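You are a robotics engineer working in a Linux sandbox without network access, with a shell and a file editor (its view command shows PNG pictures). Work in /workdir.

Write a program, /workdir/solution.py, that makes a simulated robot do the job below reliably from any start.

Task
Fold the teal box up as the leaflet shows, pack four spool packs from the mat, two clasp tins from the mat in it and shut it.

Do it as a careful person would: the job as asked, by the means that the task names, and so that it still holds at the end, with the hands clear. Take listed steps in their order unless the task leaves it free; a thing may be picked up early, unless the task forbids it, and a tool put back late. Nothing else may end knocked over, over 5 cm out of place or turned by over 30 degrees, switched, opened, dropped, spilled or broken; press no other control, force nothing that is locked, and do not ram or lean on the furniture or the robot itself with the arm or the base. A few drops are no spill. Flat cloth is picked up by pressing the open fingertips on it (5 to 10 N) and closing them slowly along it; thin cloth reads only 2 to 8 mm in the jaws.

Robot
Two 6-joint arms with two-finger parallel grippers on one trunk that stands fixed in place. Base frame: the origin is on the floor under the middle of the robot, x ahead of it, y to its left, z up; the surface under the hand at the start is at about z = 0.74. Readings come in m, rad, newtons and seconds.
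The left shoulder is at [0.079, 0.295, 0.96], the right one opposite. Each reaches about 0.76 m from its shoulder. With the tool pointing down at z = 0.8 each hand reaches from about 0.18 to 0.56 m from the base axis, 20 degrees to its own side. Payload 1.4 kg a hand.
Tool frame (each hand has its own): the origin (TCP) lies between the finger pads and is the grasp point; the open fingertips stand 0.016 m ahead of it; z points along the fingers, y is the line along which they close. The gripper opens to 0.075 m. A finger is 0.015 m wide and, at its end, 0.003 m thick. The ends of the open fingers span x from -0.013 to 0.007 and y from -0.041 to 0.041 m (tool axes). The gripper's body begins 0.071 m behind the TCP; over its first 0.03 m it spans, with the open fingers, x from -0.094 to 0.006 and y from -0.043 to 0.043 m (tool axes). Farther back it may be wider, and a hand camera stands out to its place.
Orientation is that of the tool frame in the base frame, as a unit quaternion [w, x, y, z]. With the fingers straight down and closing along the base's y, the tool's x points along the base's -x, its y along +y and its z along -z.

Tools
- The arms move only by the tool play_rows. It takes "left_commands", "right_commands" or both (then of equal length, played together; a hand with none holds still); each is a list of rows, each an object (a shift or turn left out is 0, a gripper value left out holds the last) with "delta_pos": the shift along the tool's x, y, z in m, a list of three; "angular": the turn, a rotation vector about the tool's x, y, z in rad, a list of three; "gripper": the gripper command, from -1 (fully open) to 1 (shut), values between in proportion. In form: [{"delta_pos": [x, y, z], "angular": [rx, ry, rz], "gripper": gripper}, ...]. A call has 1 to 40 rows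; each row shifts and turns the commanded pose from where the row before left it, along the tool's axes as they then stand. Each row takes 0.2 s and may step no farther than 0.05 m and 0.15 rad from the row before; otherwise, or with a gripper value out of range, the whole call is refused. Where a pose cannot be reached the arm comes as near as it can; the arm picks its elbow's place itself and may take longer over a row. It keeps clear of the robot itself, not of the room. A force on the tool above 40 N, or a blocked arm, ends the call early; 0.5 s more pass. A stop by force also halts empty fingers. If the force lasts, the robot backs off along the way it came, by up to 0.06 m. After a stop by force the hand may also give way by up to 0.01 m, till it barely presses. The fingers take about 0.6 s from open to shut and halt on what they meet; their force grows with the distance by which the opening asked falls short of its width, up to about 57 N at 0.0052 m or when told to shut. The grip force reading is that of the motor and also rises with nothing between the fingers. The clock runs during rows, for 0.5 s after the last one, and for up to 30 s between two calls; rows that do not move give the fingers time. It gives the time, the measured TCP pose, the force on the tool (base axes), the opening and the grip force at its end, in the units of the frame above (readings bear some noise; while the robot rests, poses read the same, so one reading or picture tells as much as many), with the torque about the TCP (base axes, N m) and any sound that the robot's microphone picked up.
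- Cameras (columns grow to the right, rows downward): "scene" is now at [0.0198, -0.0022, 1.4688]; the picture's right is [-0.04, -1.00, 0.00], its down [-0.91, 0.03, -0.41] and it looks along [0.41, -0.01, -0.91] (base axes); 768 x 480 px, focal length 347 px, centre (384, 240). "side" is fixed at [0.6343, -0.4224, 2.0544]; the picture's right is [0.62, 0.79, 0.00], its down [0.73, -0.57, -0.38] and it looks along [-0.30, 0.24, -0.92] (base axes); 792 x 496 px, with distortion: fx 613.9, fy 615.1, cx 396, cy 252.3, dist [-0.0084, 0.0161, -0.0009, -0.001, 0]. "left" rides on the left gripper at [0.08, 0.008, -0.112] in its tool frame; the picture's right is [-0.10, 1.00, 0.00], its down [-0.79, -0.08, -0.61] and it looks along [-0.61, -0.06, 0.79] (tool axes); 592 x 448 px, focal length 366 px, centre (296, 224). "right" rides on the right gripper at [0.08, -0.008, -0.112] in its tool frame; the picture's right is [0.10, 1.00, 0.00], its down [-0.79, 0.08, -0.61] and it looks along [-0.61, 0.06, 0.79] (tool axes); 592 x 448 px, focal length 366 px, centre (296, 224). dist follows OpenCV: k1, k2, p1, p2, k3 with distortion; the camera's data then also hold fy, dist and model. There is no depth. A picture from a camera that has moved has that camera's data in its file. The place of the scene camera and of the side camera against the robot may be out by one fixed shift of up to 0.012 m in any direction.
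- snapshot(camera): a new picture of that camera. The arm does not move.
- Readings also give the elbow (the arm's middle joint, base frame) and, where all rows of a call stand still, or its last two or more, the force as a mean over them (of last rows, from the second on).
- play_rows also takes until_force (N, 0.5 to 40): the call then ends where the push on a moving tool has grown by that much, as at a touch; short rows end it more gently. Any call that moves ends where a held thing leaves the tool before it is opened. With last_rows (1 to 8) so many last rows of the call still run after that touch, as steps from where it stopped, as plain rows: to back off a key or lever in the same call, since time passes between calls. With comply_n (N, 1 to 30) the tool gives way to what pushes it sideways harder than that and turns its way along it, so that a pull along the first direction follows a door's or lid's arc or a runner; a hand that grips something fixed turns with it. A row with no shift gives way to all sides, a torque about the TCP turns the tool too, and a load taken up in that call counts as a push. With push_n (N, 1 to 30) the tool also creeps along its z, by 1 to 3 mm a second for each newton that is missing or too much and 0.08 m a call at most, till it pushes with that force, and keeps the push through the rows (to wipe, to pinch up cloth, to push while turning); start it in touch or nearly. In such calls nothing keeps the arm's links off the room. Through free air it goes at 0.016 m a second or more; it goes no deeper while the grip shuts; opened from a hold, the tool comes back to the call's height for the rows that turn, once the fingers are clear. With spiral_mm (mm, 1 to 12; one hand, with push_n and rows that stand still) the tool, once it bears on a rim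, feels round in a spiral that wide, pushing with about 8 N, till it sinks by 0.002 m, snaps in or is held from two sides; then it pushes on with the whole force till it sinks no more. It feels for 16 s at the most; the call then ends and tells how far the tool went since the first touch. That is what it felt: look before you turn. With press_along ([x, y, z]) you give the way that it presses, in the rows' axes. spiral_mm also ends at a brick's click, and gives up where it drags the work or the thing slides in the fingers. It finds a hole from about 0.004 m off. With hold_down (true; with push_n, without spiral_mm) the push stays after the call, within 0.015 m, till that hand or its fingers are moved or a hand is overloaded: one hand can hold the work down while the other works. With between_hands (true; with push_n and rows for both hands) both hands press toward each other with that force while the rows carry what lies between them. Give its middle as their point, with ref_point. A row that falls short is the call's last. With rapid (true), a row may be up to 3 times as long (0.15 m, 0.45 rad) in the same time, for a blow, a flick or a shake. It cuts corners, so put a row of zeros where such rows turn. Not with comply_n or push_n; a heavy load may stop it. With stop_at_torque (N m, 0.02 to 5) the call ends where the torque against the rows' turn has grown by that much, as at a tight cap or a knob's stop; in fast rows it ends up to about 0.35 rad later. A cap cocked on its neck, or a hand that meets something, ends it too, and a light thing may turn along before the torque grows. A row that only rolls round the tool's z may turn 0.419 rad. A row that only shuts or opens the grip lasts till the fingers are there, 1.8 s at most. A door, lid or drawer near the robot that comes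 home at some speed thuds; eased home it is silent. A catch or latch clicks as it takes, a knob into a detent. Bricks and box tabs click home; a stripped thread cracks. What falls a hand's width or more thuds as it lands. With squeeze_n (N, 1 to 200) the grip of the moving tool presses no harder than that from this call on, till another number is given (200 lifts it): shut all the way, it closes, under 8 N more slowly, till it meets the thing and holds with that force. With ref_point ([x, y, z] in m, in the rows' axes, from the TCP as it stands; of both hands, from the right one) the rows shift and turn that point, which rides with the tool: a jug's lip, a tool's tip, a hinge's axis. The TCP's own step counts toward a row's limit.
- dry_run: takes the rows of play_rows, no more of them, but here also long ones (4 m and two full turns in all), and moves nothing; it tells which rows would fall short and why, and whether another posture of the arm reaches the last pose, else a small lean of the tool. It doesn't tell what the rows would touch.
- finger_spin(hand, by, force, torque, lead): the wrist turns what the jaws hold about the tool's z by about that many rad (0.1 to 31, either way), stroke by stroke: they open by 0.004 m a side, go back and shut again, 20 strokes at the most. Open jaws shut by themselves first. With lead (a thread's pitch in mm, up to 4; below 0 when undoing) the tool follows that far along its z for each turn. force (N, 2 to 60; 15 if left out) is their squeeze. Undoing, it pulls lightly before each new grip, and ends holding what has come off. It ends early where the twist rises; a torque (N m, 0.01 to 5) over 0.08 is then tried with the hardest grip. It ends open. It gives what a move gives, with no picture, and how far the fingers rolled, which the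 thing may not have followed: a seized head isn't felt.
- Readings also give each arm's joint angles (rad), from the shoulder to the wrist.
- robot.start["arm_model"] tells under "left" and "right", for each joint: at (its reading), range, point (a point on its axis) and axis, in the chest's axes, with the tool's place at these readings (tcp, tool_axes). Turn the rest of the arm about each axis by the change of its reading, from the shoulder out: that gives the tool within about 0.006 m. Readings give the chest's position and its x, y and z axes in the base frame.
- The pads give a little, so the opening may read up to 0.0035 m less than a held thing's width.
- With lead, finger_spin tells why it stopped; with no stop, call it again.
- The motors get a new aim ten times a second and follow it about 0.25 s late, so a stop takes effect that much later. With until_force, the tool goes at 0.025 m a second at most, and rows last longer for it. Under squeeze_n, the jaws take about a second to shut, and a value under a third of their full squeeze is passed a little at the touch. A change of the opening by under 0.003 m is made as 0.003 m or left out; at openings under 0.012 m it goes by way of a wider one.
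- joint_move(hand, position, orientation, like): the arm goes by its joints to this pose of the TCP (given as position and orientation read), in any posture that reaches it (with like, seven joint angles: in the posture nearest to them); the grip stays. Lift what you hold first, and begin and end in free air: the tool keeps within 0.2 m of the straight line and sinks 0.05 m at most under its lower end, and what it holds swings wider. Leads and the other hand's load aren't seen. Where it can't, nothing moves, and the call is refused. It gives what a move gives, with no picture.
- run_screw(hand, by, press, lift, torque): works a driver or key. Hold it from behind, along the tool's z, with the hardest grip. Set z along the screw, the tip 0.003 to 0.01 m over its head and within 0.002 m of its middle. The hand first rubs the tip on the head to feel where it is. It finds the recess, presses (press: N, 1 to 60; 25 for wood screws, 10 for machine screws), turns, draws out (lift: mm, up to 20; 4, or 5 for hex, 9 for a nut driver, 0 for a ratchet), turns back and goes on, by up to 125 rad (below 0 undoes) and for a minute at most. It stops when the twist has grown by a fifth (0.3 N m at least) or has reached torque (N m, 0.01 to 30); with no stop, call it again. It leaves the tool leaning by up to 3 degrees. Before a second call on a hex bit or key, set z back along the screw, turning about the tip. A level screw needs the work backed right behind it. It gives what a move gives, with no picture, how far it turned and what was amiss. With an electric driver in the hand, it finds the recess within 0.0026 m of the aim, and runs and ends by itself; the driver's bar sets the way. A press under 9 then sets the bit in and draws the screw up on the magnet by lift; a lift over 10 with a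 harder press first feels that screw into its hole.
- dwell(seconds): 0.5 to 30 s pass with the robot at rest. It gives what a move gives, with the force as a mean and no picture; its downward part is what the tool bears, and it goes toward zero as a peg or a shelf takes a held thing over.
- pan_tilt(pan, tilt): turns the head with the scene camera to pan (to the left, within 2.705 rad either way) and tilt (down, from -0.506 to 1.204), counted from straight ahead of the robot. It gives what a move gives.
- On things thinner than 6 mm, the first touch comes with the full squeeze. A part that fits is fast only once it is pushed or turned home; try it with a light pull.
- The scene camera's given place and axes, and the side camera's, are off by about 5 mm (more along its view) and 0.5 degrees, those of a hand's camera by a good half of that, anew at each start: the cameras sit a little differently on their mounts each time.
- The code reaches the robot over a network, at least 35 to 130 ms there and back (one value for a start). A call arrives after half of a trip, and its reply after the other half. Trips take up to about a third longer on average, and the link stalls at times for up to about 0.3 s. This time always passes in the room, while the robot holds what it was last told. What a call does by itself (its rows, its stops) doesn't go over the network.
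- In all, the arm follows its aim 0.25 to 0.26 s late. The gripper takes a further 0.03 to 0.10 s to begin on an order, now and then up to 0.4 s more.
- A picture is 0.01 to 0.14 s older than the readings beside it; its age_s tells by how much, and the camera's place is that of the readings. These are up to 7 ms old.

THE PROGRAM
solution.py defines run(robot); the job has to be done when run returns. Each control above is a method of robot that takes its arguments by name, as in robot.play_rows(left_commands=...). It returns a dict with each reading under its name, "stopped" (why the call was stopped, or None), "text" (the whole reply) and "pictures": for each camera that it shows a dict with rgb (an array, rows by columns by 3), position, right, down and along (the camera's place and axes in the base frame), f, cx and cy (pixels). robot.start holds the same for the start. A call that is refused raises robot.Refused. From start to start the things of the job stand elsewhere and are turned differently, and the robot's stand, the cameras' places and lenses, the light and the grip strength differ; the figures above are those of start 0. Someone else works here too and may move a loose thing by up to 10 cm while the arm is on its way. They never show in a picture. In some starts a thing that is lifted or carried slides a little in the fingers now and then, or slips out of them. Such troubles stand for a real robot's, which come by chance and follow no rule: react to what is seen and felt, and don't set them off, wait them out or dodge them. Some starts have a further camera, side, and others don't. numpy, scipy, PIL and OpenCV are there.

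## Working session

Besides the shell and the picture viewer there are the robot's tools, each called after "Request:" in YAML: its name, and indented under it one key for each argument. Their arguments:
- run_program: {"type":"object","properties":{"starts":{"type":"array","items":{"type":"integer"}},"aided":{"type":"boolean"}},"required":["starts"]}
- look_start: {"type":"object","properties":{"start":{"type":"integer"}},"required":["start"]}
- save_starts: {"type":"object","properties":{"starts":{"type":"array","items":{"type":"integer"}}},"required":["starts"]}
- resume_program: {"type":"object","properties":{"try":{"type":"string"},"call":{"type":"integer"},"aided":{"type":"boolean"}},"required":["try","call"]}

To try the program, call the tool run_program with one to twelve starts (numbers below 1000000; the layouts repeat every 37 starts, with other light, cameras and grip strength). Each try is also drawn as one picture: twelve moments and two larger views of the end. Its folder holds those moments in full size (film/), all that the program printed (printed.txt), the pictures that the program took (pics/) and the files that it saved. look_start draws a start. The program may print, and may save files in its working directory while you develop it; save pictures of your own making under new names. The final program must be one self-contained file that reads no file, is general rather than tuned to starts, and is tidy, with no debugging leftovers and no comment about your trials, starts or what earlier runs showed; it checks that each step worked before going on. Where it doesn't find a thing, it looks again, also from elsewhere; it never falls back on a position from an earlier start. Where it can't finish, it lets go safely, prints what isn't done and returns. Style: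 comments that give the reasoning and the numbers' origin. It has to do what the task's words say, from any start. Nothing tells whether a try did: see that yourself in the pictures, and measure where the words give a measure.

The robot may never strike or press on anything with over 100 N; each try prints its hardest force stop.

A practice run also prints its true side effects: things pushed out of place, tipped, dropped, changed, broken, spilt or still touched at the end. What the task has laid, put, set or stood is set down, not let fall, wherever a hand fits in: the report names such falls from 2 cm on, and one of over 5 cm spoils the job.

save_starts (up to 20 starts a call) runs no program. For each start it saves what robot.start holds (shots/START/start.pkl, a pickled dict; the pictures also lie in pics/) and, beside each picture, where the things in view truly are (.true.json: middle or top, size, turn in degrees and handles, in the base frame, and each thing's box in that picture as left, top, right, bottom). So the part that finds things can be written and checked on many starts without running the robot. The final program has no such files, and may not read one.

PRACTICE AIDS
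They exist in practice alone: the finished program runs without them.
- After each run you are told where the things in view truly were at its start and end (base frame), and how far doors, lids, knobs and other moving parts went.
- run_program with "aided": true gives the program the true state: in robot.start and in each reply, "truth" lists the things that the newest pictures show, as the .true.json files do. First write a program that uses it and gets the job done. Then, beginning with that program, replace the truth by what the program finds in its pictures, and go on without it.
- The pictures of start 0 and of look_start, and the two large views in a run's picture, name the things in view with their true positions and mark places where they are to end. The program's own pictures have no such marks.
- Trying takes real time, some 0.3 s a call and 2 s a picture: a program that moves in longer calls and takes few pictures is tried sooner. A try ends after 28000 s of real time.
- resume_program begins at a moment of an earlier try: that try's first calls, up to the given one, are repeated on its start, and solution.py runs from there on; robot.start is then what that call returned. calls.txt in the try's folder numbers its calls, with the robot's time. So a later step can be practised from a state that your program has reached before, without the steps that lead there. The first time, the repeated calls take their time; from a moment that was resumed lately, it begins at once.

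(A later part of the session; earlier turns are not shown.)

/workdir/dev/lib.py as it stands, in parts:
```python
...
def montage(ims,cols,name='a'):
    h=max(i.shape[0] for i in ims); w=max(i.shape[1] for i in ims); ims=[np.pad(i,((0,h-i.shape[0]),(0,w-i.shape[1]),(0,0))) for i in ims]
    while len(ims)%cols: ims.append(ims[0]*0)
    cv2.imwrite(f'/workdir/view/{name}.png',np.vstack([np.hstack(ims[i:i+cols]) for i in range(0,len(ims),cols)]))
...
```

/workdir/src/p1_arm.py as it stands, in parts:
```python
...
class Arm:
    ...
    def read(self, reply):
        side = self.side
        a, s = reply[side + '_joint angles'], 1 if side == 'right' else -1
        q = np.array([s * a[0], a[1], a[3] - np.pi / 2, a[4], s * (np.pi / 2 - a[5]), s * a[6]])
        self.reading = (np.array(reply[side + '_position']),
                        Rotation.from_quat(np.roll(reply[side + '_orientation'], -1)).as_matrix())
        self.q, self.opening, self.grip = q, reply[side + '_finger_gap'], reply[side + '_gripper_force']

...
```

```bash
cd /workdir; sed -n 790,884p runs/102_start9/log.txt | grep -v travel | cut -c1-230 | sed -E 's/ffe=.*//' ; ls runs/102_start9/pics | tail -70 | head -20
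```

```text
963 LOOK [290 -267 29] fW=93 nW=89 
STAGE pack
ITEM spool pack left 0 s=1.15 [ 0.368  0.168 84.     0.005] 174.0 -> [ 0.28 -0.   90.    0.  ] 180
967 2464s lower:2030<move_item:2056 L(276 341 48) e(-1 -2 0) g75.0/0 F(1 -1 4) [285 -258 28] fW=90 nW=91 
968 2466s lower:2033<move_item:2056 L(277 342 13) e(-0 -1 1) g75.0/0 F(-1 -1 4) [285 -258 28] fW=90 nW=91 
969 2469s move_item:2056<move_item:2289 L(277 342 12) e(-1 -1 0) g57.2/15 F(-1 -0 5) [285 -258 28] fW=90 nW=91 
970 2473s move_item:2060<move_item:2289 L(120 239 52) e(0 1 -1) g57.2/16 F(-1 10 0) [285 -258 28] fW=90 nW=91 
971 2474s lower:2030<set_down:2042 L(120 238 42) e(0 -0 -1) g57.2/16 F(2 0 3) [285 -258 28] fW=90 nW=91 
972 2476s lower:2033<set_down:2042 L(120 238 9) e(0 -0 1) g57.2/15 F(1 1 5) [285 -258 28] fW=90 nW=91 
973 2477s set_down:2044<move_item:2062 L(119 238 9) e(-1 -0 1) g57.2/15 F(1 1 5) [285 -258 28] fW=90 nW=91 
974 2480s set_down:2047<move_item:2062 L(120 240 82) e(-0 2 -1) g66.2/0 F(1 -0 -4) [285 -258 28] fW=90 nW=91 
977 LOOK [290 -267 29] fW=93 nW=89 
   est [('s', 280, 2, 88), ('s', 370, 261, 92), ('s', 457, 166, 94), ('s', 459, 260, 86), ('c', 547, 262, 88), ('c', 546, 165, 88)]
   true [('s', 121, 239, 0, 60, 0), ('s', 322, 423, 5, 65, 0), ('s', 399, 380, 5, 59, 0), ('c', 429, 255, 5, 61, 0), ('c', 475, 337, 5, 61, 0), ('s', 352, 299, 5, 67, 0)]
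ITEM spool pack right 0 s=0.98 [ 0.28   0.002 88.     0.   ] 178.0 -> [ 0.353 -0.297 28.78   0.003] -61.22035383964322
981 2497s lower:2030<move_item:2056 R(120 242 43) e(-1 2 0) g75.0/0 F(0 1 3) [285 -258 28] fW=90 nW=91 
982 2499s lower:2033<move_item:2056 R(124 237 6) e(2 -2 -0) g75.0/0 F(0 1 4) [285 -258 28] fW=90 nW=91 
983 2502s move_item:2056<move_item:2289 R(124 237 7) e(2 -1 -0) g57.2/16 F(1 0 5) [285 -258 28] fW=90 nW=91 
984 2509s move_item:2060<move_item:2289 R(39 -53 75) e(-1 -4 -1) g57.2/15 F(8 -1 -2) [285 -258 28] fW=90 nW=91 
985 2510s lower:2030<set_down:2042 R(39 -52 46) e(-1 -3 -0) g57.2/16 F(0 0 3) [285 -258 28] fW=90 nW=91 
986 2512s lower:2033<set_down:2042 R(39 -49 11) e(-2 -2 1) g57.2/16 F(0 -1 4) [285 -258 28] fW=90 nW=91 
987 2514s set_down:2044<move_item:2062 R(38 -58 10) e(-3 -3 -0) g57.2/16 F(-6 2 2) [288 -260 27] fW=90 nW=91 
988 2517s set_down:2047<move_item:2062 R(38 -59 85) e(-2 -4 -0) g66.0/0 F(0 -1 -4) [288 -260 27] fW=90 nW=91 
991 LOOK [294 -268 27] fW=94 nW=88 
   est [('s', 370, 260, 92), ('s', 457, 167, 94), ('s', 459, 260, 86), ('c', 547, 261, 88), ('c', 546, 165, 90)]
   true [('s', 39, -62, 3, 1, 0), ('s', 313, 432, 5, 66, 0), ('s', 391, 390, 5, 60, 0), ('c', 423, 266, 5, 62, 0), ('c', 467, 349, 5, 62, 0), ('s', 345, 308, 5, 68, 0)]
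ITEM spool pack left 0 s=1.15 [ 0.37   0.26  92.     0.005] 182.0 -> [ 0.28 -0.   90.    0.  ] 180
995 2534s lower:2030<move_item:2056 L(308 436 49) e(-0 -1 1) g75.0/0 F(-0 -1 3) [288 -260 27] fW=90 nW=91 
996 2536s lower:2033<move_item:2056 L(311 436 12) e(1 -1 1) g75.0/0 F(0 -1 4) [288 -260 27] fW=90 nW=91 
997 2539s move_item:2056<move_item:2289 L(310 438 11) e(1 0 -0) g57.2/16 F(-2 -1 4) [288 -260 27] fW=90 nW=91 
998 2544s move_item:2060<move_item:2289 L(112 246 53) e(1 2 -0) g57.2/16 F(-1 7 1) [288 -260 27] fW=90 nW=91 
999 2545s lower:2030<set_down:2042 L(112 245 44) e(1 0 1) g57.2/16 F(2 1 3) [288 -260 27] fW=90 nW=91 
1000 2548s lower:2033<set_down:2042 L(111 246 7) e(1 1 1) g57.2/16 F(1 2 6) [288 -260 27] fW=90 nW=91 
1001 2549s set_down:2044<move_item:2062 L(111 246 7) e(1 1 1) g57.2/16 F(1 1 6) [288 -260 27] fW=90 nW=91 
1002 2552s set_down:2047<move_item:2062 L(111 246 80) e(1 2 -2) g66.2/0 F(1 1 -4) [288 -260 27] fW=90 nW=91 
1005 LOOK [294 -268 27] fW=94 nW=88 
   est [('s', 280, 3, 90), ('s', 457, 166, 94), ('s', 459, 260, 86), ('c', 547, 262, 90), ('c', 546, 166, 90)]
   true [('s', 39, -62, 3, 1, 0), ('s', 115, 245, 0, 63, 0), ('s', 391, 390, 5, 60, 0), ('c', 423, 266, 5, 62, 0), ('c', 467, 349, 5, 62, 0), ('s', 345, 308, 5, 68, 0)]
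ITEM spool pack right 0 s=0.96 [ 0.28   0.003 90.     0.   ] 180.0 -> [ 0.284 -0.337 27.292  0.003] -62.70821465716823
1009 2569s lower:2030<move_item:2056 R(111 250 42) e(-1 3 -1) g75.0/0 F(0 -0 3) [288 -260 27] fW=90 nW=91 
1010 2571s lower:2033<move_item:2056 R(113 246 8) e(0 1 -0) g75.0/0 F(0 2 3) [288 -260 27] fW=90 nW=91 
1011 2574s move_item:2056<move_item:2289 R(113 246 7) e(0 0 -1) g57.2/16 F(-0 -0 4) [288 -260 27] fW=90 nW=91 
1012 2581s move_item:2060<move_item:2289 R(-40 -52 75) e(-0 -3 -1) g57.2/16 F(7 -1 -1) [288 -260 27] fW=90 nW=91 
1013 2582s lower:2030<set_down:2042 R(-41 -51 46) e(-1 -2 0) g57.2/16 F(1 1 4) [288 -260 27] fW=90 nW=91 
1014 2584s lower:2033<set_down:2042 R(-39 -48 11) e(-0 -1 1) g57.2/16 F(-0 -2 4) [288 -260 27] fW=90 nW=91 
1015 2586s set_down:2044<move_item:2062 R(-41 -56 10) e(-2 -1 -0) g57.2/16 F(-4 4 0) [288 -260 27] fW=90 nW=91 
1016 2589s set_down:2047<move_item:2062 R(-41 -58 85) e(-2 -2 1) g66.2/0 F(-1 1 -5) [288 -260 27] fW=90 nW=91 
1019 LOOK [294 -268 27] fW=95 nW=88 
   est [('s', 457, 166, 94), ('s', 459, 260, 86), ('c', 547, 262, 90), ('c', 546, 167, 90)]
   true [('s', 39, -62, 3, 1, 0), ('s', -40, -59, 3, -1, 0), ('s', 391, 390, 5, 60, 0), ('c', 423, 266, 5, 62, 0), ('c', 467, 349, 5, 62, 0), ('s', 345, 308, 5, 68, 0)]
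ITEM spool pack left 40 s=0.81 [ 0.457  0.166 94.     0.005] 184.0 -> [ 0.263 -0.295 27.265  0.003] 117.26521596329728
1023 2606s lower:2030<move_item:2056 L(345 311 48) e(-1 0 0) g75.0/0 F(-5 5 2) [288 -260 27] fW=90 nW=91 
1024 2608s lower:2033<move_item:2056 L(347 310 13) e(1 -1 1) g75.0/0 F(0 -1 4) [288 -260 27] fW=90 nW=91 
1025 2611s move_item:2056<move_item:2289 L(348 309 13) e(2 -1 1) g57.2/16 F(-0 -1 4) [288 -260 27] fW=90 nW=91 
1026 2619s move_item:2060<move_item:2289 L(-41 -3 76) e(-1 3 -0) g57.2/16 F(4 11 1) [288 -260 27] fW=90 nW=91 
1027 2621s lower:2030<set_down:2042 L(-41 -1 41) e(-1 5 -5) g57.2/16 F(0 1 3) [288 -260 27] fW=90 nW=91 
1028 2623s lower:2033<set_down:2042 L(-42 -9 13) e(-2 1 0) g57.2/16 F(1 10 5) [288 -260 27] fW=90 nW=91 
1029 2624s set_down:2044<move_item:2062 L(-44 -18 14) e(-5 0 1) g57.2/16 F(3 17 2) [288 -260 27] fW=90 nW=91 
1030 2628s set_down:2047<move_item:2062 L(-43 -19 87) e(-4 -1 -1) g66.0/0 F(0 -0 -5) [287 -260 27] fW=90 nW=91 
1034 LOOK [293 -268 28] fW=94 nW=89 
   est [('s', 459, 260, 86), ('c', 547, 262, 90), ('c', 546, 167, 90)]
   true [('s', 39, -62, 3, 2, 0), ('s', -40, -59, 3, -1, 0), ('s', -43, -11, 3, -2, 0), ('s', 392, 390, 5, 60, 0), ('c', 424, 266, 5, 62, 0), ('c', 469, 348, 5, 62, 0)]
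ITEM spool pack left 47 s=0.29 [ 0.459  0.26  86.     0.005] 176.0 -> [ 0.333 -0.259 27.573  0.003] 117.5725546655197
PRINT spool pack: the spool pack is no longer where it was
1038 2646s back_off:1013<pack:2188 L(372 405 79) e(-0 -0 -0) g75.0/0 F(-0 0 2) [287 -260 27] fW=90 nW=91 
1039 2648s back_off:1013<pack:2188 L(344 421 110) e(-3 0 -7) g75.0/0 F(7 -2 -2) [287 -260 27] fW=90 nW=91 
1040 2649s back_off:1013<pack:2188 L(337 421 167) e(-4 -3 -7) g75.0/0 F(1 1 -5) [287 -260 27] fW=90 nW=91 
1043 LOOK [293 -268 28] fW=94 nW=88 
   est [('s', 459, 260, 86), ('c', 547, 261, 88), ('c', 546, 167, 90)]
   true [('s', 39, -62, 3, 2, 0), ('s', -40, -59, 3, -1, 0), ('s', -43, -11, 3, -2, 0), ('s', 392, 390, 5, 60, 0), ('c', 424, 266, 5, 62, 0), ('c', 469, 348, 5, 62, 0)]
ITEM spool pack left 47 s=0.27 [ 0.459  0.26  86.     0.005] 176.0 -> [ 0.333 -0.259 27.51   0.003] 117.51041874490733
PRINT spool pack: the spool pack is no longer where it was
1047 2661s back_off:1013<pack:2188 L(372 403 80) e(0 -0 -0) g75.0/0 F(-1 0 3) [287 -260 27] fW=90 nW=91 
1048 2663s back_off:1013<pack:2188 L(343 419 109) e(-3 1 -9) g75.0/0 F(6 -2 -3) [287 -260 27] fW=90 nW=91 
1049 2665s back_off:1013<pack:2188 L(336 421 165) e(-4 -2 -9) g75.0/0 F(2 1 -5) [287 -260 27] fW=90 nW=91 
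1052 LOOK [292 -268 28] fW=94 nW=89 
   est [('s', 459, 260, 86), ('c', 547, 261, 88), ('c', 545, 167, 90)]
   true [('s', 39, -62, 3, 2, 0), ('s', -40, -59, 3, -1, 0), ('s', -43, -11, 3, -2, 0), ('s', 392, 390, 5, 60, 0), ('c', 424, 266, 5, 62, 0), ('c', 469, 348, 5, 62, 0)]
ITEM spool pack left 47 s=0.29 [ 0.459  0.26  86.     0.005] 176.0 -> [ 0.332 -0.259 27.574  0.003] 117.57383114591974
702_scene.json
702_scene.png
705_scene.json
705_scene.png
750_scene.json
750_scene.png
753_scene.json
753_scene.png
798_scene.json
798_scene.png
801_scene.json
801_scene.png
836_scene.json
836_scene.png
839_scene.json
839_scene.png
847_scene.json
847_scene.png
850_scene.json
850_scene.png
```

```bash
cd /workdir; ls runs/102_start9/pics | grep -E "^10[0-4]" | grep png; ls runs/102_start4/pics | grep left | grep png | tail -32 | head -8;  sed -n '606,640p' runs/102_start4/log.txt | grep -v travel | cut -c1-200 | sed -E 's/ffe=.*//'; cat dev/lib.py
```

```text
1002_left.png
1013_scene.png
1016_right.png
1027_scene.png
1030_left.png
1041_scene.png
1044_right.png
1040_left.png
1049_left.png
1058_left.png
1067_left.png
1076_left.png
1085_left.png
732_left.png
755_left.png
   est [('c', 499, 120, 90), ('c', 506, 214, 86)]
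   true [('s', 38, -56, 3, -1, 0), ('s', -42, -61, 3, 0, 0), ('s', 39, -12, 3, -2, 0), ('s', -44, -8, 3, 0, 0), ('c', 379, 228, 5, 56, 0), ('c', 431, 306, 5, 56, 0)]
ITEM clasp tin left 32 s=0.33 [ 0.499  0.12  90.     0.005] 230.0 -> [ 0.296 -0.213 29.906  0.003] 119.90598412159987
746 1959s lower:2030<move_item:2056 L(377 235 47) e(-0 3 -1) g62.0/0 F(-2 2 2) [283 -282 30] fW=90 nW=90 
747 1961s lower:2033<move_item:2056 L(378 230 13) e(1 0 1) g62.0/0 F(-1 -0 4) [283 -282 30] fW=90 nW=90 
748 1964s move_item:2056<move_item:2289 L(378 232 10) e(0 2 -3) g41.4/17 F(-1 1 3) [283 -282 30] fW=90 nW=90 
749 1970s move_item:2060<move_item:2289 L(39 42 75) e(-1 3 -1) g41.4/17 F(2 15 -0) [283 -282 30] fW=90 nW=90 
750 1972s lower:2030<set_down:2042 L(37 41 44) e(-3 3 -2) g41.4/17 F(0 -1 3) [283 -282 30] fW=90 nW=90 
751 1974s lower:2033<set_down:2042 L(39 36 14) e(-3 -0 3) g41.4/17 F(-1 1 4) [283 -282 30] fW=90 nW=90 
752 1975s set_down:2044<move_item:2062 L(39 36 13) e(-3 -0 2) g41.4/17 F(-0 0 5) [283 -282 30] fW=90 nW=90 
753 1978s set_down:2047<move_item:2062 L(43 37 86) e(1 -0 -0) g50.4/0 F(-0 -1 -5) [283 -282 30] fW=90 nW=90 
756 LOOK [282 -269 30] fW=93 nW=92 
   est [('c', 506, 214, 86)]
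   true [('s', 38, -56, 3, -1, 0), ('s', -42, -61, 3, 0, 0), ('s', 40, -11, 3, -1, 0), ('s', -45, -8, 3, 0, 0), ('c', 40, 35, 3, -55, 0), ('c', 431, 306, 5, 56, 0)]
ITEM clasp tin left 0 s=1.15 [ 0.506  0.214 86.     0.005] 86.0 -> [ 0.28 -0.   90.    0.  ] 430
PRINT clasp tin: the clasp tin is no longer where it was
760 1996s back_off:1013<pack:2188 L(436 304 92) e(1 -2 1) g75.0/0 F(-4 5 0) [283 -282 30] fW=90 nW=90 
761 1998s back_off:1013<pack:2188 L(438 301 134) e(3 -4 -8) g75.0/0 F(0 -1 -3) [283 -282 30] fW=90 nW=90 
762 2000s back_off:1013<pack:2188 L(439 300 196) e(5 -6 -5) g75.0/0 F(-9 12 -6) [283 -282 30] fW=90 nW=90 
765 LOOK [282 -269 30] fW=93 nW=90 
   est [('c', 506, 214, 86)]
   true [('s', 38, -56, 3, -1, 0), ('s', -42, -61, 3, 0, 0), ('s', 40, -11, 3, -1, 0), ('s', -45, -8, 3, 0, 0), ('c', 40, 35, 3, -55, 0), ('c', 431, 306, 5, 56, 0)]
ITEM clasp tin left 0 s=1.15 [ 0.506  0.214 86.     0.005] 86.0 -> [ 0.28 -0.   90.    0.  ] 430
PRINT clasp tin: the clasp tin is no longer where it was
769 2016s back_off:1013<pack:2188 L(434 304 92) e(2 -1 0) g75.0/0 F(-4 4 -0) [283 -282 30] fW=90 nW=90 
770 2017s back_off:1013<pack:2188 L(439 300 141) e(7 -6 -0) g75.0/0 F(-2 2 -4) [283 -282 30] fW=90 nW=90 
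771 2019s back_off:1013<pack:2188 L(438 301 196) e(5 -5 -5) g75.0/0 F(-10 11 -6) [283 -282 30] fW=90 nW=90 
774 LOOK [282 -269 30] fW=93 nW=90 
   est [('c', 506, 214, 86)]
import glob,json,pickle,time,sys,os
for f in sorted(glob.glob('/workdir/src/p[0-8]*.py')): exec(compile(open(f).read(),f,'exec'))
np.set_printoptions(precision=3,suppress=True,linewidth=200)
def load(f):
    c=json.load(open(f[:-4]+'.json')); c['rgb']=cv2.imread(f)[...,::-1].copy(); return c
def overlay(v,state,z=2):
    im=v.part(v.rgb)[...,::-1].copy(); d=v.draw(box_faces(state)); k=v.part(v.known)
    m=(d-v.part(v.teal))*k; e=np.dstack([128-m*127,128-abs(m)*127,128+m*127])*(0.5+0.5*k[...,None])
    return cv2.resize(np.hstack([im,e.astype(np.uint8)]),None,fx=z,fy=z,interpolation=cv2.INTER_NEAREST)
def montage(ims,cols,name='a'):
    h=max(i.shape[0] for i in ims); w=max(i.shape[1] for i in ims); ims=[np.pad(i,((0,h-i.shape[0]),(0,w-i.shape[1]),(0,0))) for i in ims]
    while len(ims)%cols: ims.append(ims[0]*0)
    cv2.imwrite(f'/workdir/view/{name}.png',np.vstack([np.hstack(ims[i:i+cols]) for i in range(0,len(ims),cols)]))
fmt=lambda s:' '.join(f"{k}={v*1000:.1f}" if k in 'xy' else f"{''.join(w[:2] for w in k.split())}={v:.1f}" for k,v in s.items())
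def things(n):
    th={}
    for f in glob.glob(f'/workdir/shots/{n}/pics/*.true.json'):
        for t in json.load(open(f))['things']: th[t['name'],tuple(t.get('centre',t.get('top',[])))]=t
    return list(th.values())
def true_mat(T):
    m=[t for t in T if t['name']=='mat']
    if m: return m[0]
    P=np.array([t['centre'][:2] for t in T if t['name'] in('spool pack','clasp tin')]); d=np.linalg.svd(P-P.mean(0))[2][0]
    return {'centre':list(P.mean(0)),'yaw':bearing(d)+90,'size':[0.176,0.27]}
```

```bash
cd /workdir; cat > /tmp/m.py <<'E'
exec(open('/workdir/dev/lib.py').read())
ims=[cv2.imread(f) for f in ['runs/102_start9/pics/1030_left.png','runs/102_start9/pics/1076_left.png','runs/102_start4/pics/732_left.png','runs/102_start4/pics/755_left.png','runs/102_start4/pics/1040_left.png','runs/102_start9/pics/1002_left.png']]
montage(ims,3)
E
python3 /tmp/m.py; ls runs/102_start9/pics | grep left.png | sort -n | tail -32 | head -5;  ls runs/102_start4/pics | grep left.png | sort -n | tail -36 | head -8
```

```text
1100_left.png
1109_left.png
1118_left.png
1127_left.png
1136_left.png
732_left.png
755_left.png
783_left.png
797_left.png
806_left.png
815_left.png
824_left.png
833_left.png[ WARN:0@0.529] global loadsave.cpp:275 findDecoder imread_('runs/102_start9/pics/1076_left.png'): can't open/read file: check file path/integrity
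Traceback (most recent call last):
  File "/tmp/m.py", line 3, in <module>
    montage(ims,3)
    ~~~~~~~^^^^^^^
  File "<string>", line 11, in montage
  File "<string>", line 11, in <genexpr>
AttributeError: 'NoneType' object has no attribute 'shape'
```

```bash
cd /workdir; sed -i 's/1076_left/1100_left/; s/1040_left/783_left/' /tmp/m.py; python3 /tmp/m.py
```

```text
(no output)
```

View /workdir/view/a.png

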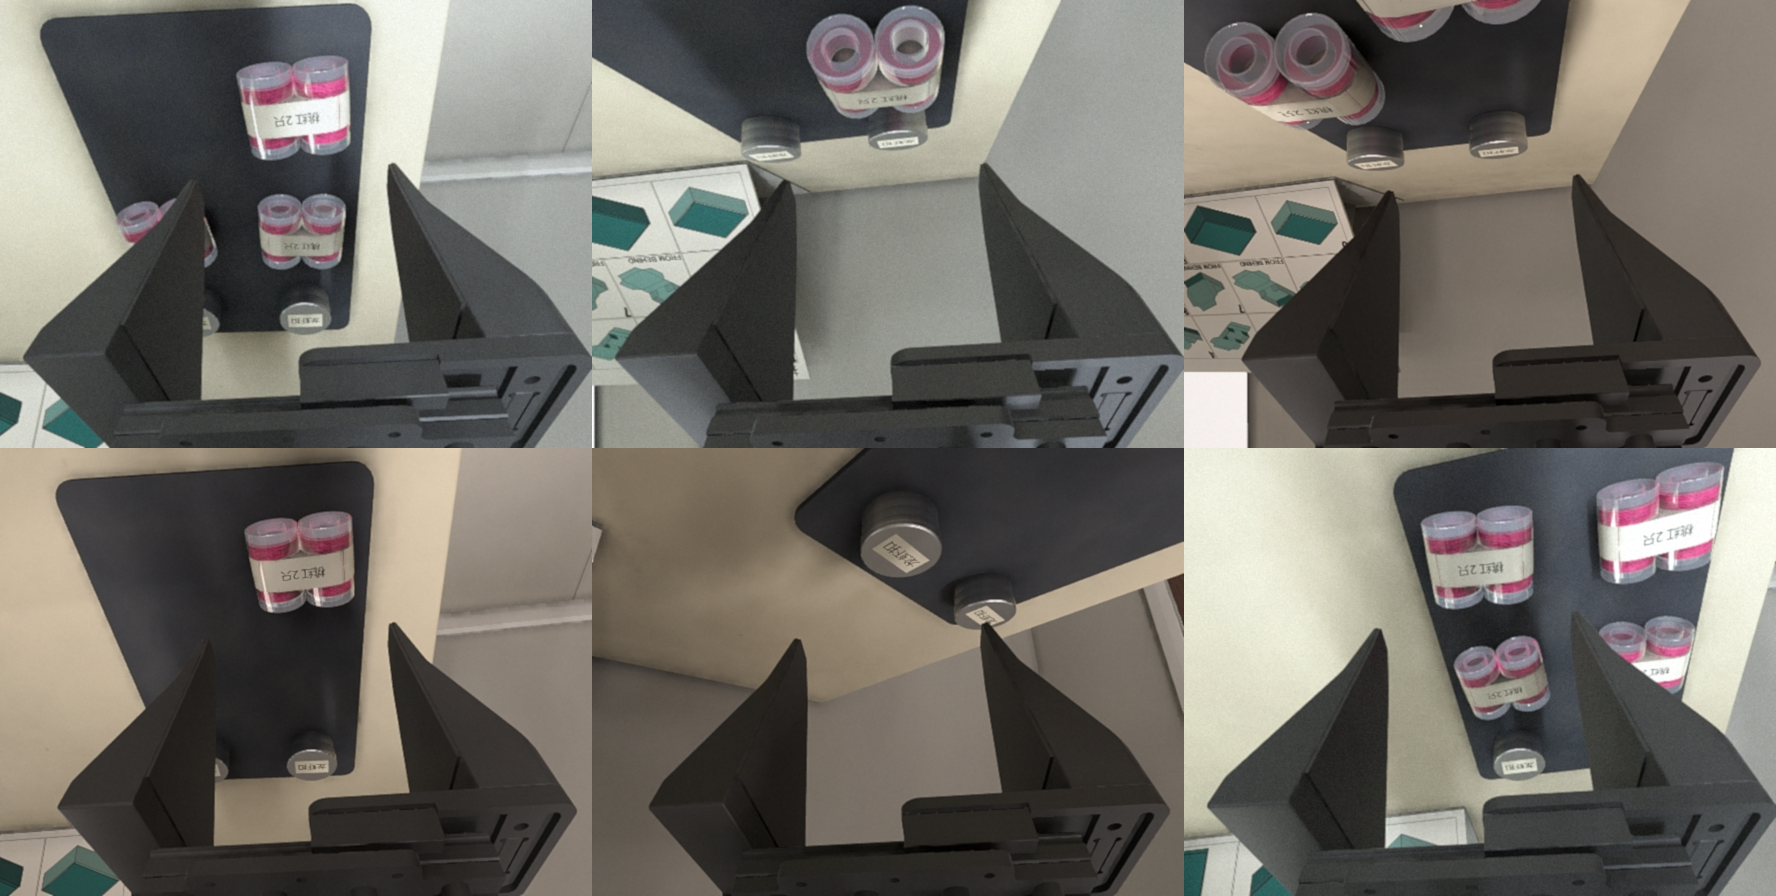

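```bash
cd /workdir; cat > /tmp/m.py <<'E'
exec(open('/workdir/dev/lib.py').read())
ims=[cv2.imread(f) for f in ['runs/102_start4/pics/797_left.png','runs/102_start4/pics/806_left.png']]
montage(ims,2)
E
python3 /tmp/m.py; cat src/p3*
```

```text
# --------------------------------------------------------------------- seeing

def tealness(rgb):
    """About 0.6 on the card's faces, lit or shaded; about 0 on its brown cut edges and on all else."""
    r, g, b = np.moveaxis(rgb.astype(np.float32), -1, 0)
    return (g + b - 2 * r) / (r + g + b + 30)


def disc(radius):
    return cv2.getStructuringElement(cv2.MORPH_ELLIPSE, (2 * radius + 1, 2 * radius + 1))


def in_front(points, near=0.02):
    """The part of a polygon (camera frame) that lies ahead of the camera."""
    if points[:, 2].min() >= near:
        return points
    kept = []
    for a, b in zip(points, np.roll(points, -1, axis=0)):
        if a[2] >= near:
            kept.append(a)
        if (a[2] < near) != (b[2] < near):
            kept.append(a + (b - a) * (near - a[2]) / (b[2] - a[2]))
    return np.array(kept).reshape(-1, 3)


def back_to_front(faces, eye):
    """The order in which to paint panels: one that lies wholly behind another's plane comes first."""
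    normals = np.array([n for _, n, _ in faces])
    middles = np.array([corners.mean(axis=0) for corners, _, _ in faces])
    normals *= np.sign(((eye - middles) * normals).sum(axis=1))[:, None]
    heights = [corners @ normals.T - (middles * normals).sum(axis=1) for corners, _, _ in faces]
    behind = np.array([h.max(axis=0) < BOARD for h in heights])
    ahead = np.array([h.min(axis=0) > -BOARD for h in heights])
    before = (behind & ~ahead) | (ahead & ~behind).T
    waits = (before & ~before.T).astype(float)
    urge, order = waits.sum(axis=0) - 0.1 * np.linalg.norm(middles - eye, axis=1), []
    for _ in faces:
        order.append(urge.argmin())
        urge -= waits[order[-1]]
        urge[order[-1]] = np.inf
    return order


class View:
    """A picture with its camera, reduced to where teal is seen and where that can be told."""

    FINE = 3  # the model is drawn this much finer than the picture, for sub-pixel edges

    def __init__(self, picture, place=None, axes=None, shrink=1):
        self.rgb = cv2.resize(picture['rgb'], None, fx=1 / shrink, fy=1 / shrink, interpolation=cv2.INTER_AREA)
        self.f, self.centre = picture['f'] / shrink, np.array([picture['cx'], picture['cy']]) / shrink - 0.5
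        self.place = np.array(picture['position']) if place is None else place
        given = np.array([picture['right'], picture['down'], picture['along']]).T
        self.axes = Rotation.from_matrix(given).as_matrix() if axes is None else axes
        teal = tealness(self.rgb)
        full = np.median(teal[teal > 0.3]) if (teal > 0.3).sum() > 200 else 0.6
        self.teal = np.clip(teal / (0.8 * full), 0, 1)
        # Broad dark patches may be fingers in front of the card: they tell nothing.
        dark = ((self.rgb.max(axis=2) < 90) & (self.teal < 0.5)).astype(np.uint8)
        self.known = 1 - cv2.dilate(cv2.morphologyEx(dark, cv2.MORPH_OPEN, disc(3)), disc(2)).astype(np.float32)
        self.window = np.array([[0, 0], self.teal.shape[::-1]])

    def pixels(self, points):
        seen = (points - self.place) @ self.axes
        return self.centre + self.f * seen[..., :2] / np.maximum(seen[..., 2:], 0.01)

    def on_level(self, pixels, height=0):
        """Where the rays through pixels meet the level at a height over the table."""
        slopes = (np.asarray(pixels) - self.centre) / self.f
        rays = slopes @ self.axes[:, :2].T + self.axes[:, 2]
        return self.place + rays * (TABLE + height - self.place[2]) / np.minimum(rays[..., 2:], -1e-3)

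    def from_above(self, image, xs, ys, height=0):
        """The image as a map of a level: rows go with xs, columns with ys."""
        grid = np.stack(np.broadcast_arrays(xs[:, None], ys, TABLE + height), axis=-1)
        where = self.pixels(grid).astype(np.float32)
        return cv2.remap(image, where[..., 0], where[..., 1], cv2.INTER_LINEAR)

    def hide_balls(self, centres, radii):
        depths = (centres - self.place) @ self.axes[:, 2]
        for pixel, radius, depth in zip(self.pixels(centres), radii, depths):
            if depth > 0.05 and abs(pixel).max() < 3000:
                cv2.circle(self.known, pixel.astype(int).tolist(), int(self.f * radius / depth * 1.2) + 2, 0, -1)

    def hide_polygon(self, corners):
        seen = in_front((corners - self.place) @ self.axes)
        if len(seen):
            cv2.fillPoly(self.known, [(self.centre + self.f * seen[:, :2] / seen[:, 2:]).astype(np.int32)], 0)

    def crop_to(self, points, border):
        """Compare only round these points, in a window whose sides divide by 8."""
        pixels, size = self.pixels(points), np.array(self.teal.shape[::-1]) // 8
        low = np.clip((pixels.min(axis=0) - border) // 8, 0, size - 1).astype(int)
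        self.window = 8 * np.array([low, np.clip((pixels.max(axis=0) + border) // 8 + 1, low + 1, size)], int)

    def part(self, image):
        (x0, y0), (x1, y1) = self.window
        return image[y0:y1, x0:x1]

    def draw(self, faces):
        """The box as this camera would see it: 1 on its faces, 0 on cut edges and elsewhere."""
        size = self.window[1] - self.window[0]
        canvas = np.zeros(size[::-1] * self.FINE, np.uint8)
        origin = (self.centre - self.window[0] + 0.5) * self.FINE - 0.5

        def paint(polygon, value):
            polygon = in_front(polygon)
            if len(polygon):
                pixels = origin + self.f * self.FINE * polygon[:, :2] / polygon[:, 2:]
                cv2.fillConvexPoly(canvas, (pixels * 16).round().astype(np.int32), value, cv2.LINE_8, 4)

        for k in back_to_front(faces, self.place):
            corners, normal, cut = faces[k]
            corners, half = (corners - self.place) @ self.axes, normal @ self.axes * BOARD / 2
            half = -half if half @ corners[0] > 0 else half
            paint(corners - half, 255)
            for a, b in zip(corners[cut], np.roll(corners, -1, axis=0)[cut]):
                facing = cross(b - a, half)
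                if (facing @ a) * (facing @ (a - corners.mean(axis=0))) < 0:
                    paint(np.array([a - half, b - half, b + half, a + half]), 0)
            paint(corners + half, 255)
        return cv2.resize(canvas, size.tolist(), interpolation=cv2.INTER_AREA).astype(np.float32) / 255

    def mismatch(self, faces, cell):
        """Drawing less picture, blurred over cells of that many pixels."""
        miss = (self.draw(faces) - self.part(self.teal)) * self.part(self.known)
        miss = cv2.resize(miss, None, fx=1 / cell, fy=1 / cell, interpolation=cv2.INTER_AREA)
        return cv2.GaussianBlur(miss, (0, 0), 0.8).ravel()

    def overlap(self, state):
        """The share of the model's faces that is seen teal, and their area in pixels."""
        drawn = self.draw(box_faces(state)) * self.part(self.known)
        return (drawn * self.part(self.teal)).sum() / (drawn.sum() + 1), drawn.sum()


def descend(misfit, pixel, spread, cells):
    """Gauss-Newton from coarse to fine for small changes of some values.

    misfit(changes, cell) gives the residuals, pixel the change of each value that moves its
    edges by about a pixel, spread how far it is expected to be off. Gives changes and their
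    information matrix; 0.5 is the residuals' noise, allowing for their being blurred together.
    """
    x, prior = np.zeros(len(pixel)), np.diag(1 / np.square(spread))
    for cell in cells:
        J = np.array([(misfit(x + step, cell) - misfit(x - step, cell)) / (2 * step.sum())
                      for step in np.diag(pixel) * cell * 0.6]).T / 0.5
        information = J.T @ J + prior
        step = np.linalg.solve(information, J.T @ misfit(x, cell) / 0.5 + prior @ x)
        x -= step / max(1, abs(step / pixel).max() / (3 * cell))
    return x, information


def fit_box(view, state, spreads, cells=(4, 4, 2, 2, 1, 1)):
    """The state with the named values fitted to the picture."""
    names = list(spreads)
    scale = np.linalg.norm(frame_of(state).origin - view.place) / view.f  # m per pixel
    reach = {'yaw': 0.2, 'back wall': 0.15, 'lid': 0.15, 'front wall': 0.08}  # from the axis to the farthest edge
    pixel = np.array([scale if name in 'xy' else np.degrees(scale / reach.get(name, 0.05)) for name in names])

    def changed(changes):
        return {**state, **{name: state[name] + change for name, change in zip(names, changes)}}

    changes, _ = descend(lambda changes, cell: view.mismatch(box_faces(changed(changes)), cell),
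                         pixel, list(spreads.values()), cells)
    return changed(changes)


def misfit_of(view, state, cell=1):
    return np.square(view.mismatch(box_faces(state), cell)).sum()


def refit_box(view, state, before):
    """Fit place and angles. before: the moved panels' earlier angles; they may be anywhere, so they are scanned."""
    view.crop_to(frame_of(state).place(box_points(state)), 56)
    place, expected = {'x': 0.03, 'y': 0.03, 'yaw': 10}, state

    def doubt(fit):
        """A panel looks much alike on both sides of where it faces the camera; likeliest, a stroke worked or did nothing."""
        return misfit_of(view, fit, 2) + sum(min(abs(fit[name] - angle), abs(fit[name] - expected[name])) ** 2
                                             for name, angle in before.items()) / 20 ** 2

    state = fit_box(view, state, place, (8, 8, 4, 4))
    scans = [[{name: angle} for angle in range(-18 if 'ear' in name else 0, 121, 6)]
             for name in before if name not in ('wall top', 'inner wall')]
    if 'wall top' in before:  # the front's three panels hide one another, so they are scanned together
        scans.append([{'front wall': a, 'wall top': min(b, 85), 'inner wall': max(0, b - 85)}
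                      for a in range(0, 100, 9) for b in range(0, 190, 10)])
    for _ in range(2):
        for scan in scans:
            state = min([state] + [{**state, **angles} for angles in scan], key=doubt)
        state = fit_box(view, state, place, (4, 2))
    # Seen from above, a flat panel's angle hardly shows; it is left alone unless it was worked on.
    spreads = {name: 12 if name in before else 4 for name in HINGED if name in before or abs(state[name]) > 5}
    return fit_box(view, state, {**place, **spreads}, (2, 2, 1, 1))


def fit_camera(view, state, cells=(8, 8, 8, 4, 4, 2, 2, 1, 1, 1), spread=(0.06, 0.02)):
    """Move the view's camera till the known box fits; gives the information on (turn, shift)."""
    faces, place, axes = box_faces(state), view.place, view.axes
    depth = place[2] - TABLE

    def misfit(changes, cell):
        view.axes, view.place = axes @ spin(changes[:3]), place + changes[3:]
        return view.mismatch(faces, cell)

    changes, information = descend(misfit, np.repeat([1, depth], 3) / view.f, np.repeat(spread, 3), cells)
    misfit(changes, 8)
    return information


def search_box(view, state, yaws):
    """Find the box anew, folded as in state: lay it on the largest teal patch at each of these turns."""
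    patches = cv2.morphologyEx(((view.teal > 0.5) * view.known).astype(np.uint8), cv2.MORPH_CLOSE, disc(1))
    count, _, stats, centres = cv2.connectedComponentsWithStats(patches)
    if count < 2:
        return None
    middle = view.on_level(centres[1 + stats[1:, cv2.CC_STAT_AREA].argmax()])
    view.crop_to(middle + 0.4 * np.array([X, -X, Y, -Y]), 0)
    offset, tries = box_points(state).mean(axis=0), []
    for yaw in yaws:
        x, y, _ = middle - turn(UP, yaw) @ offset
        tries.append(fit_box(view, {**state, 'x': x, 'y': y, 'yaw': yaw}, {'x': 0.1, 'y': 0.1, 'yaw': 30}, (8, 8, 8)))
    return fit_box(view, min(tries, key=lambda found: misfit_of(view, found, 4)), {'x': 0.1, 'y': 0.1, 'yaw': 30})
```

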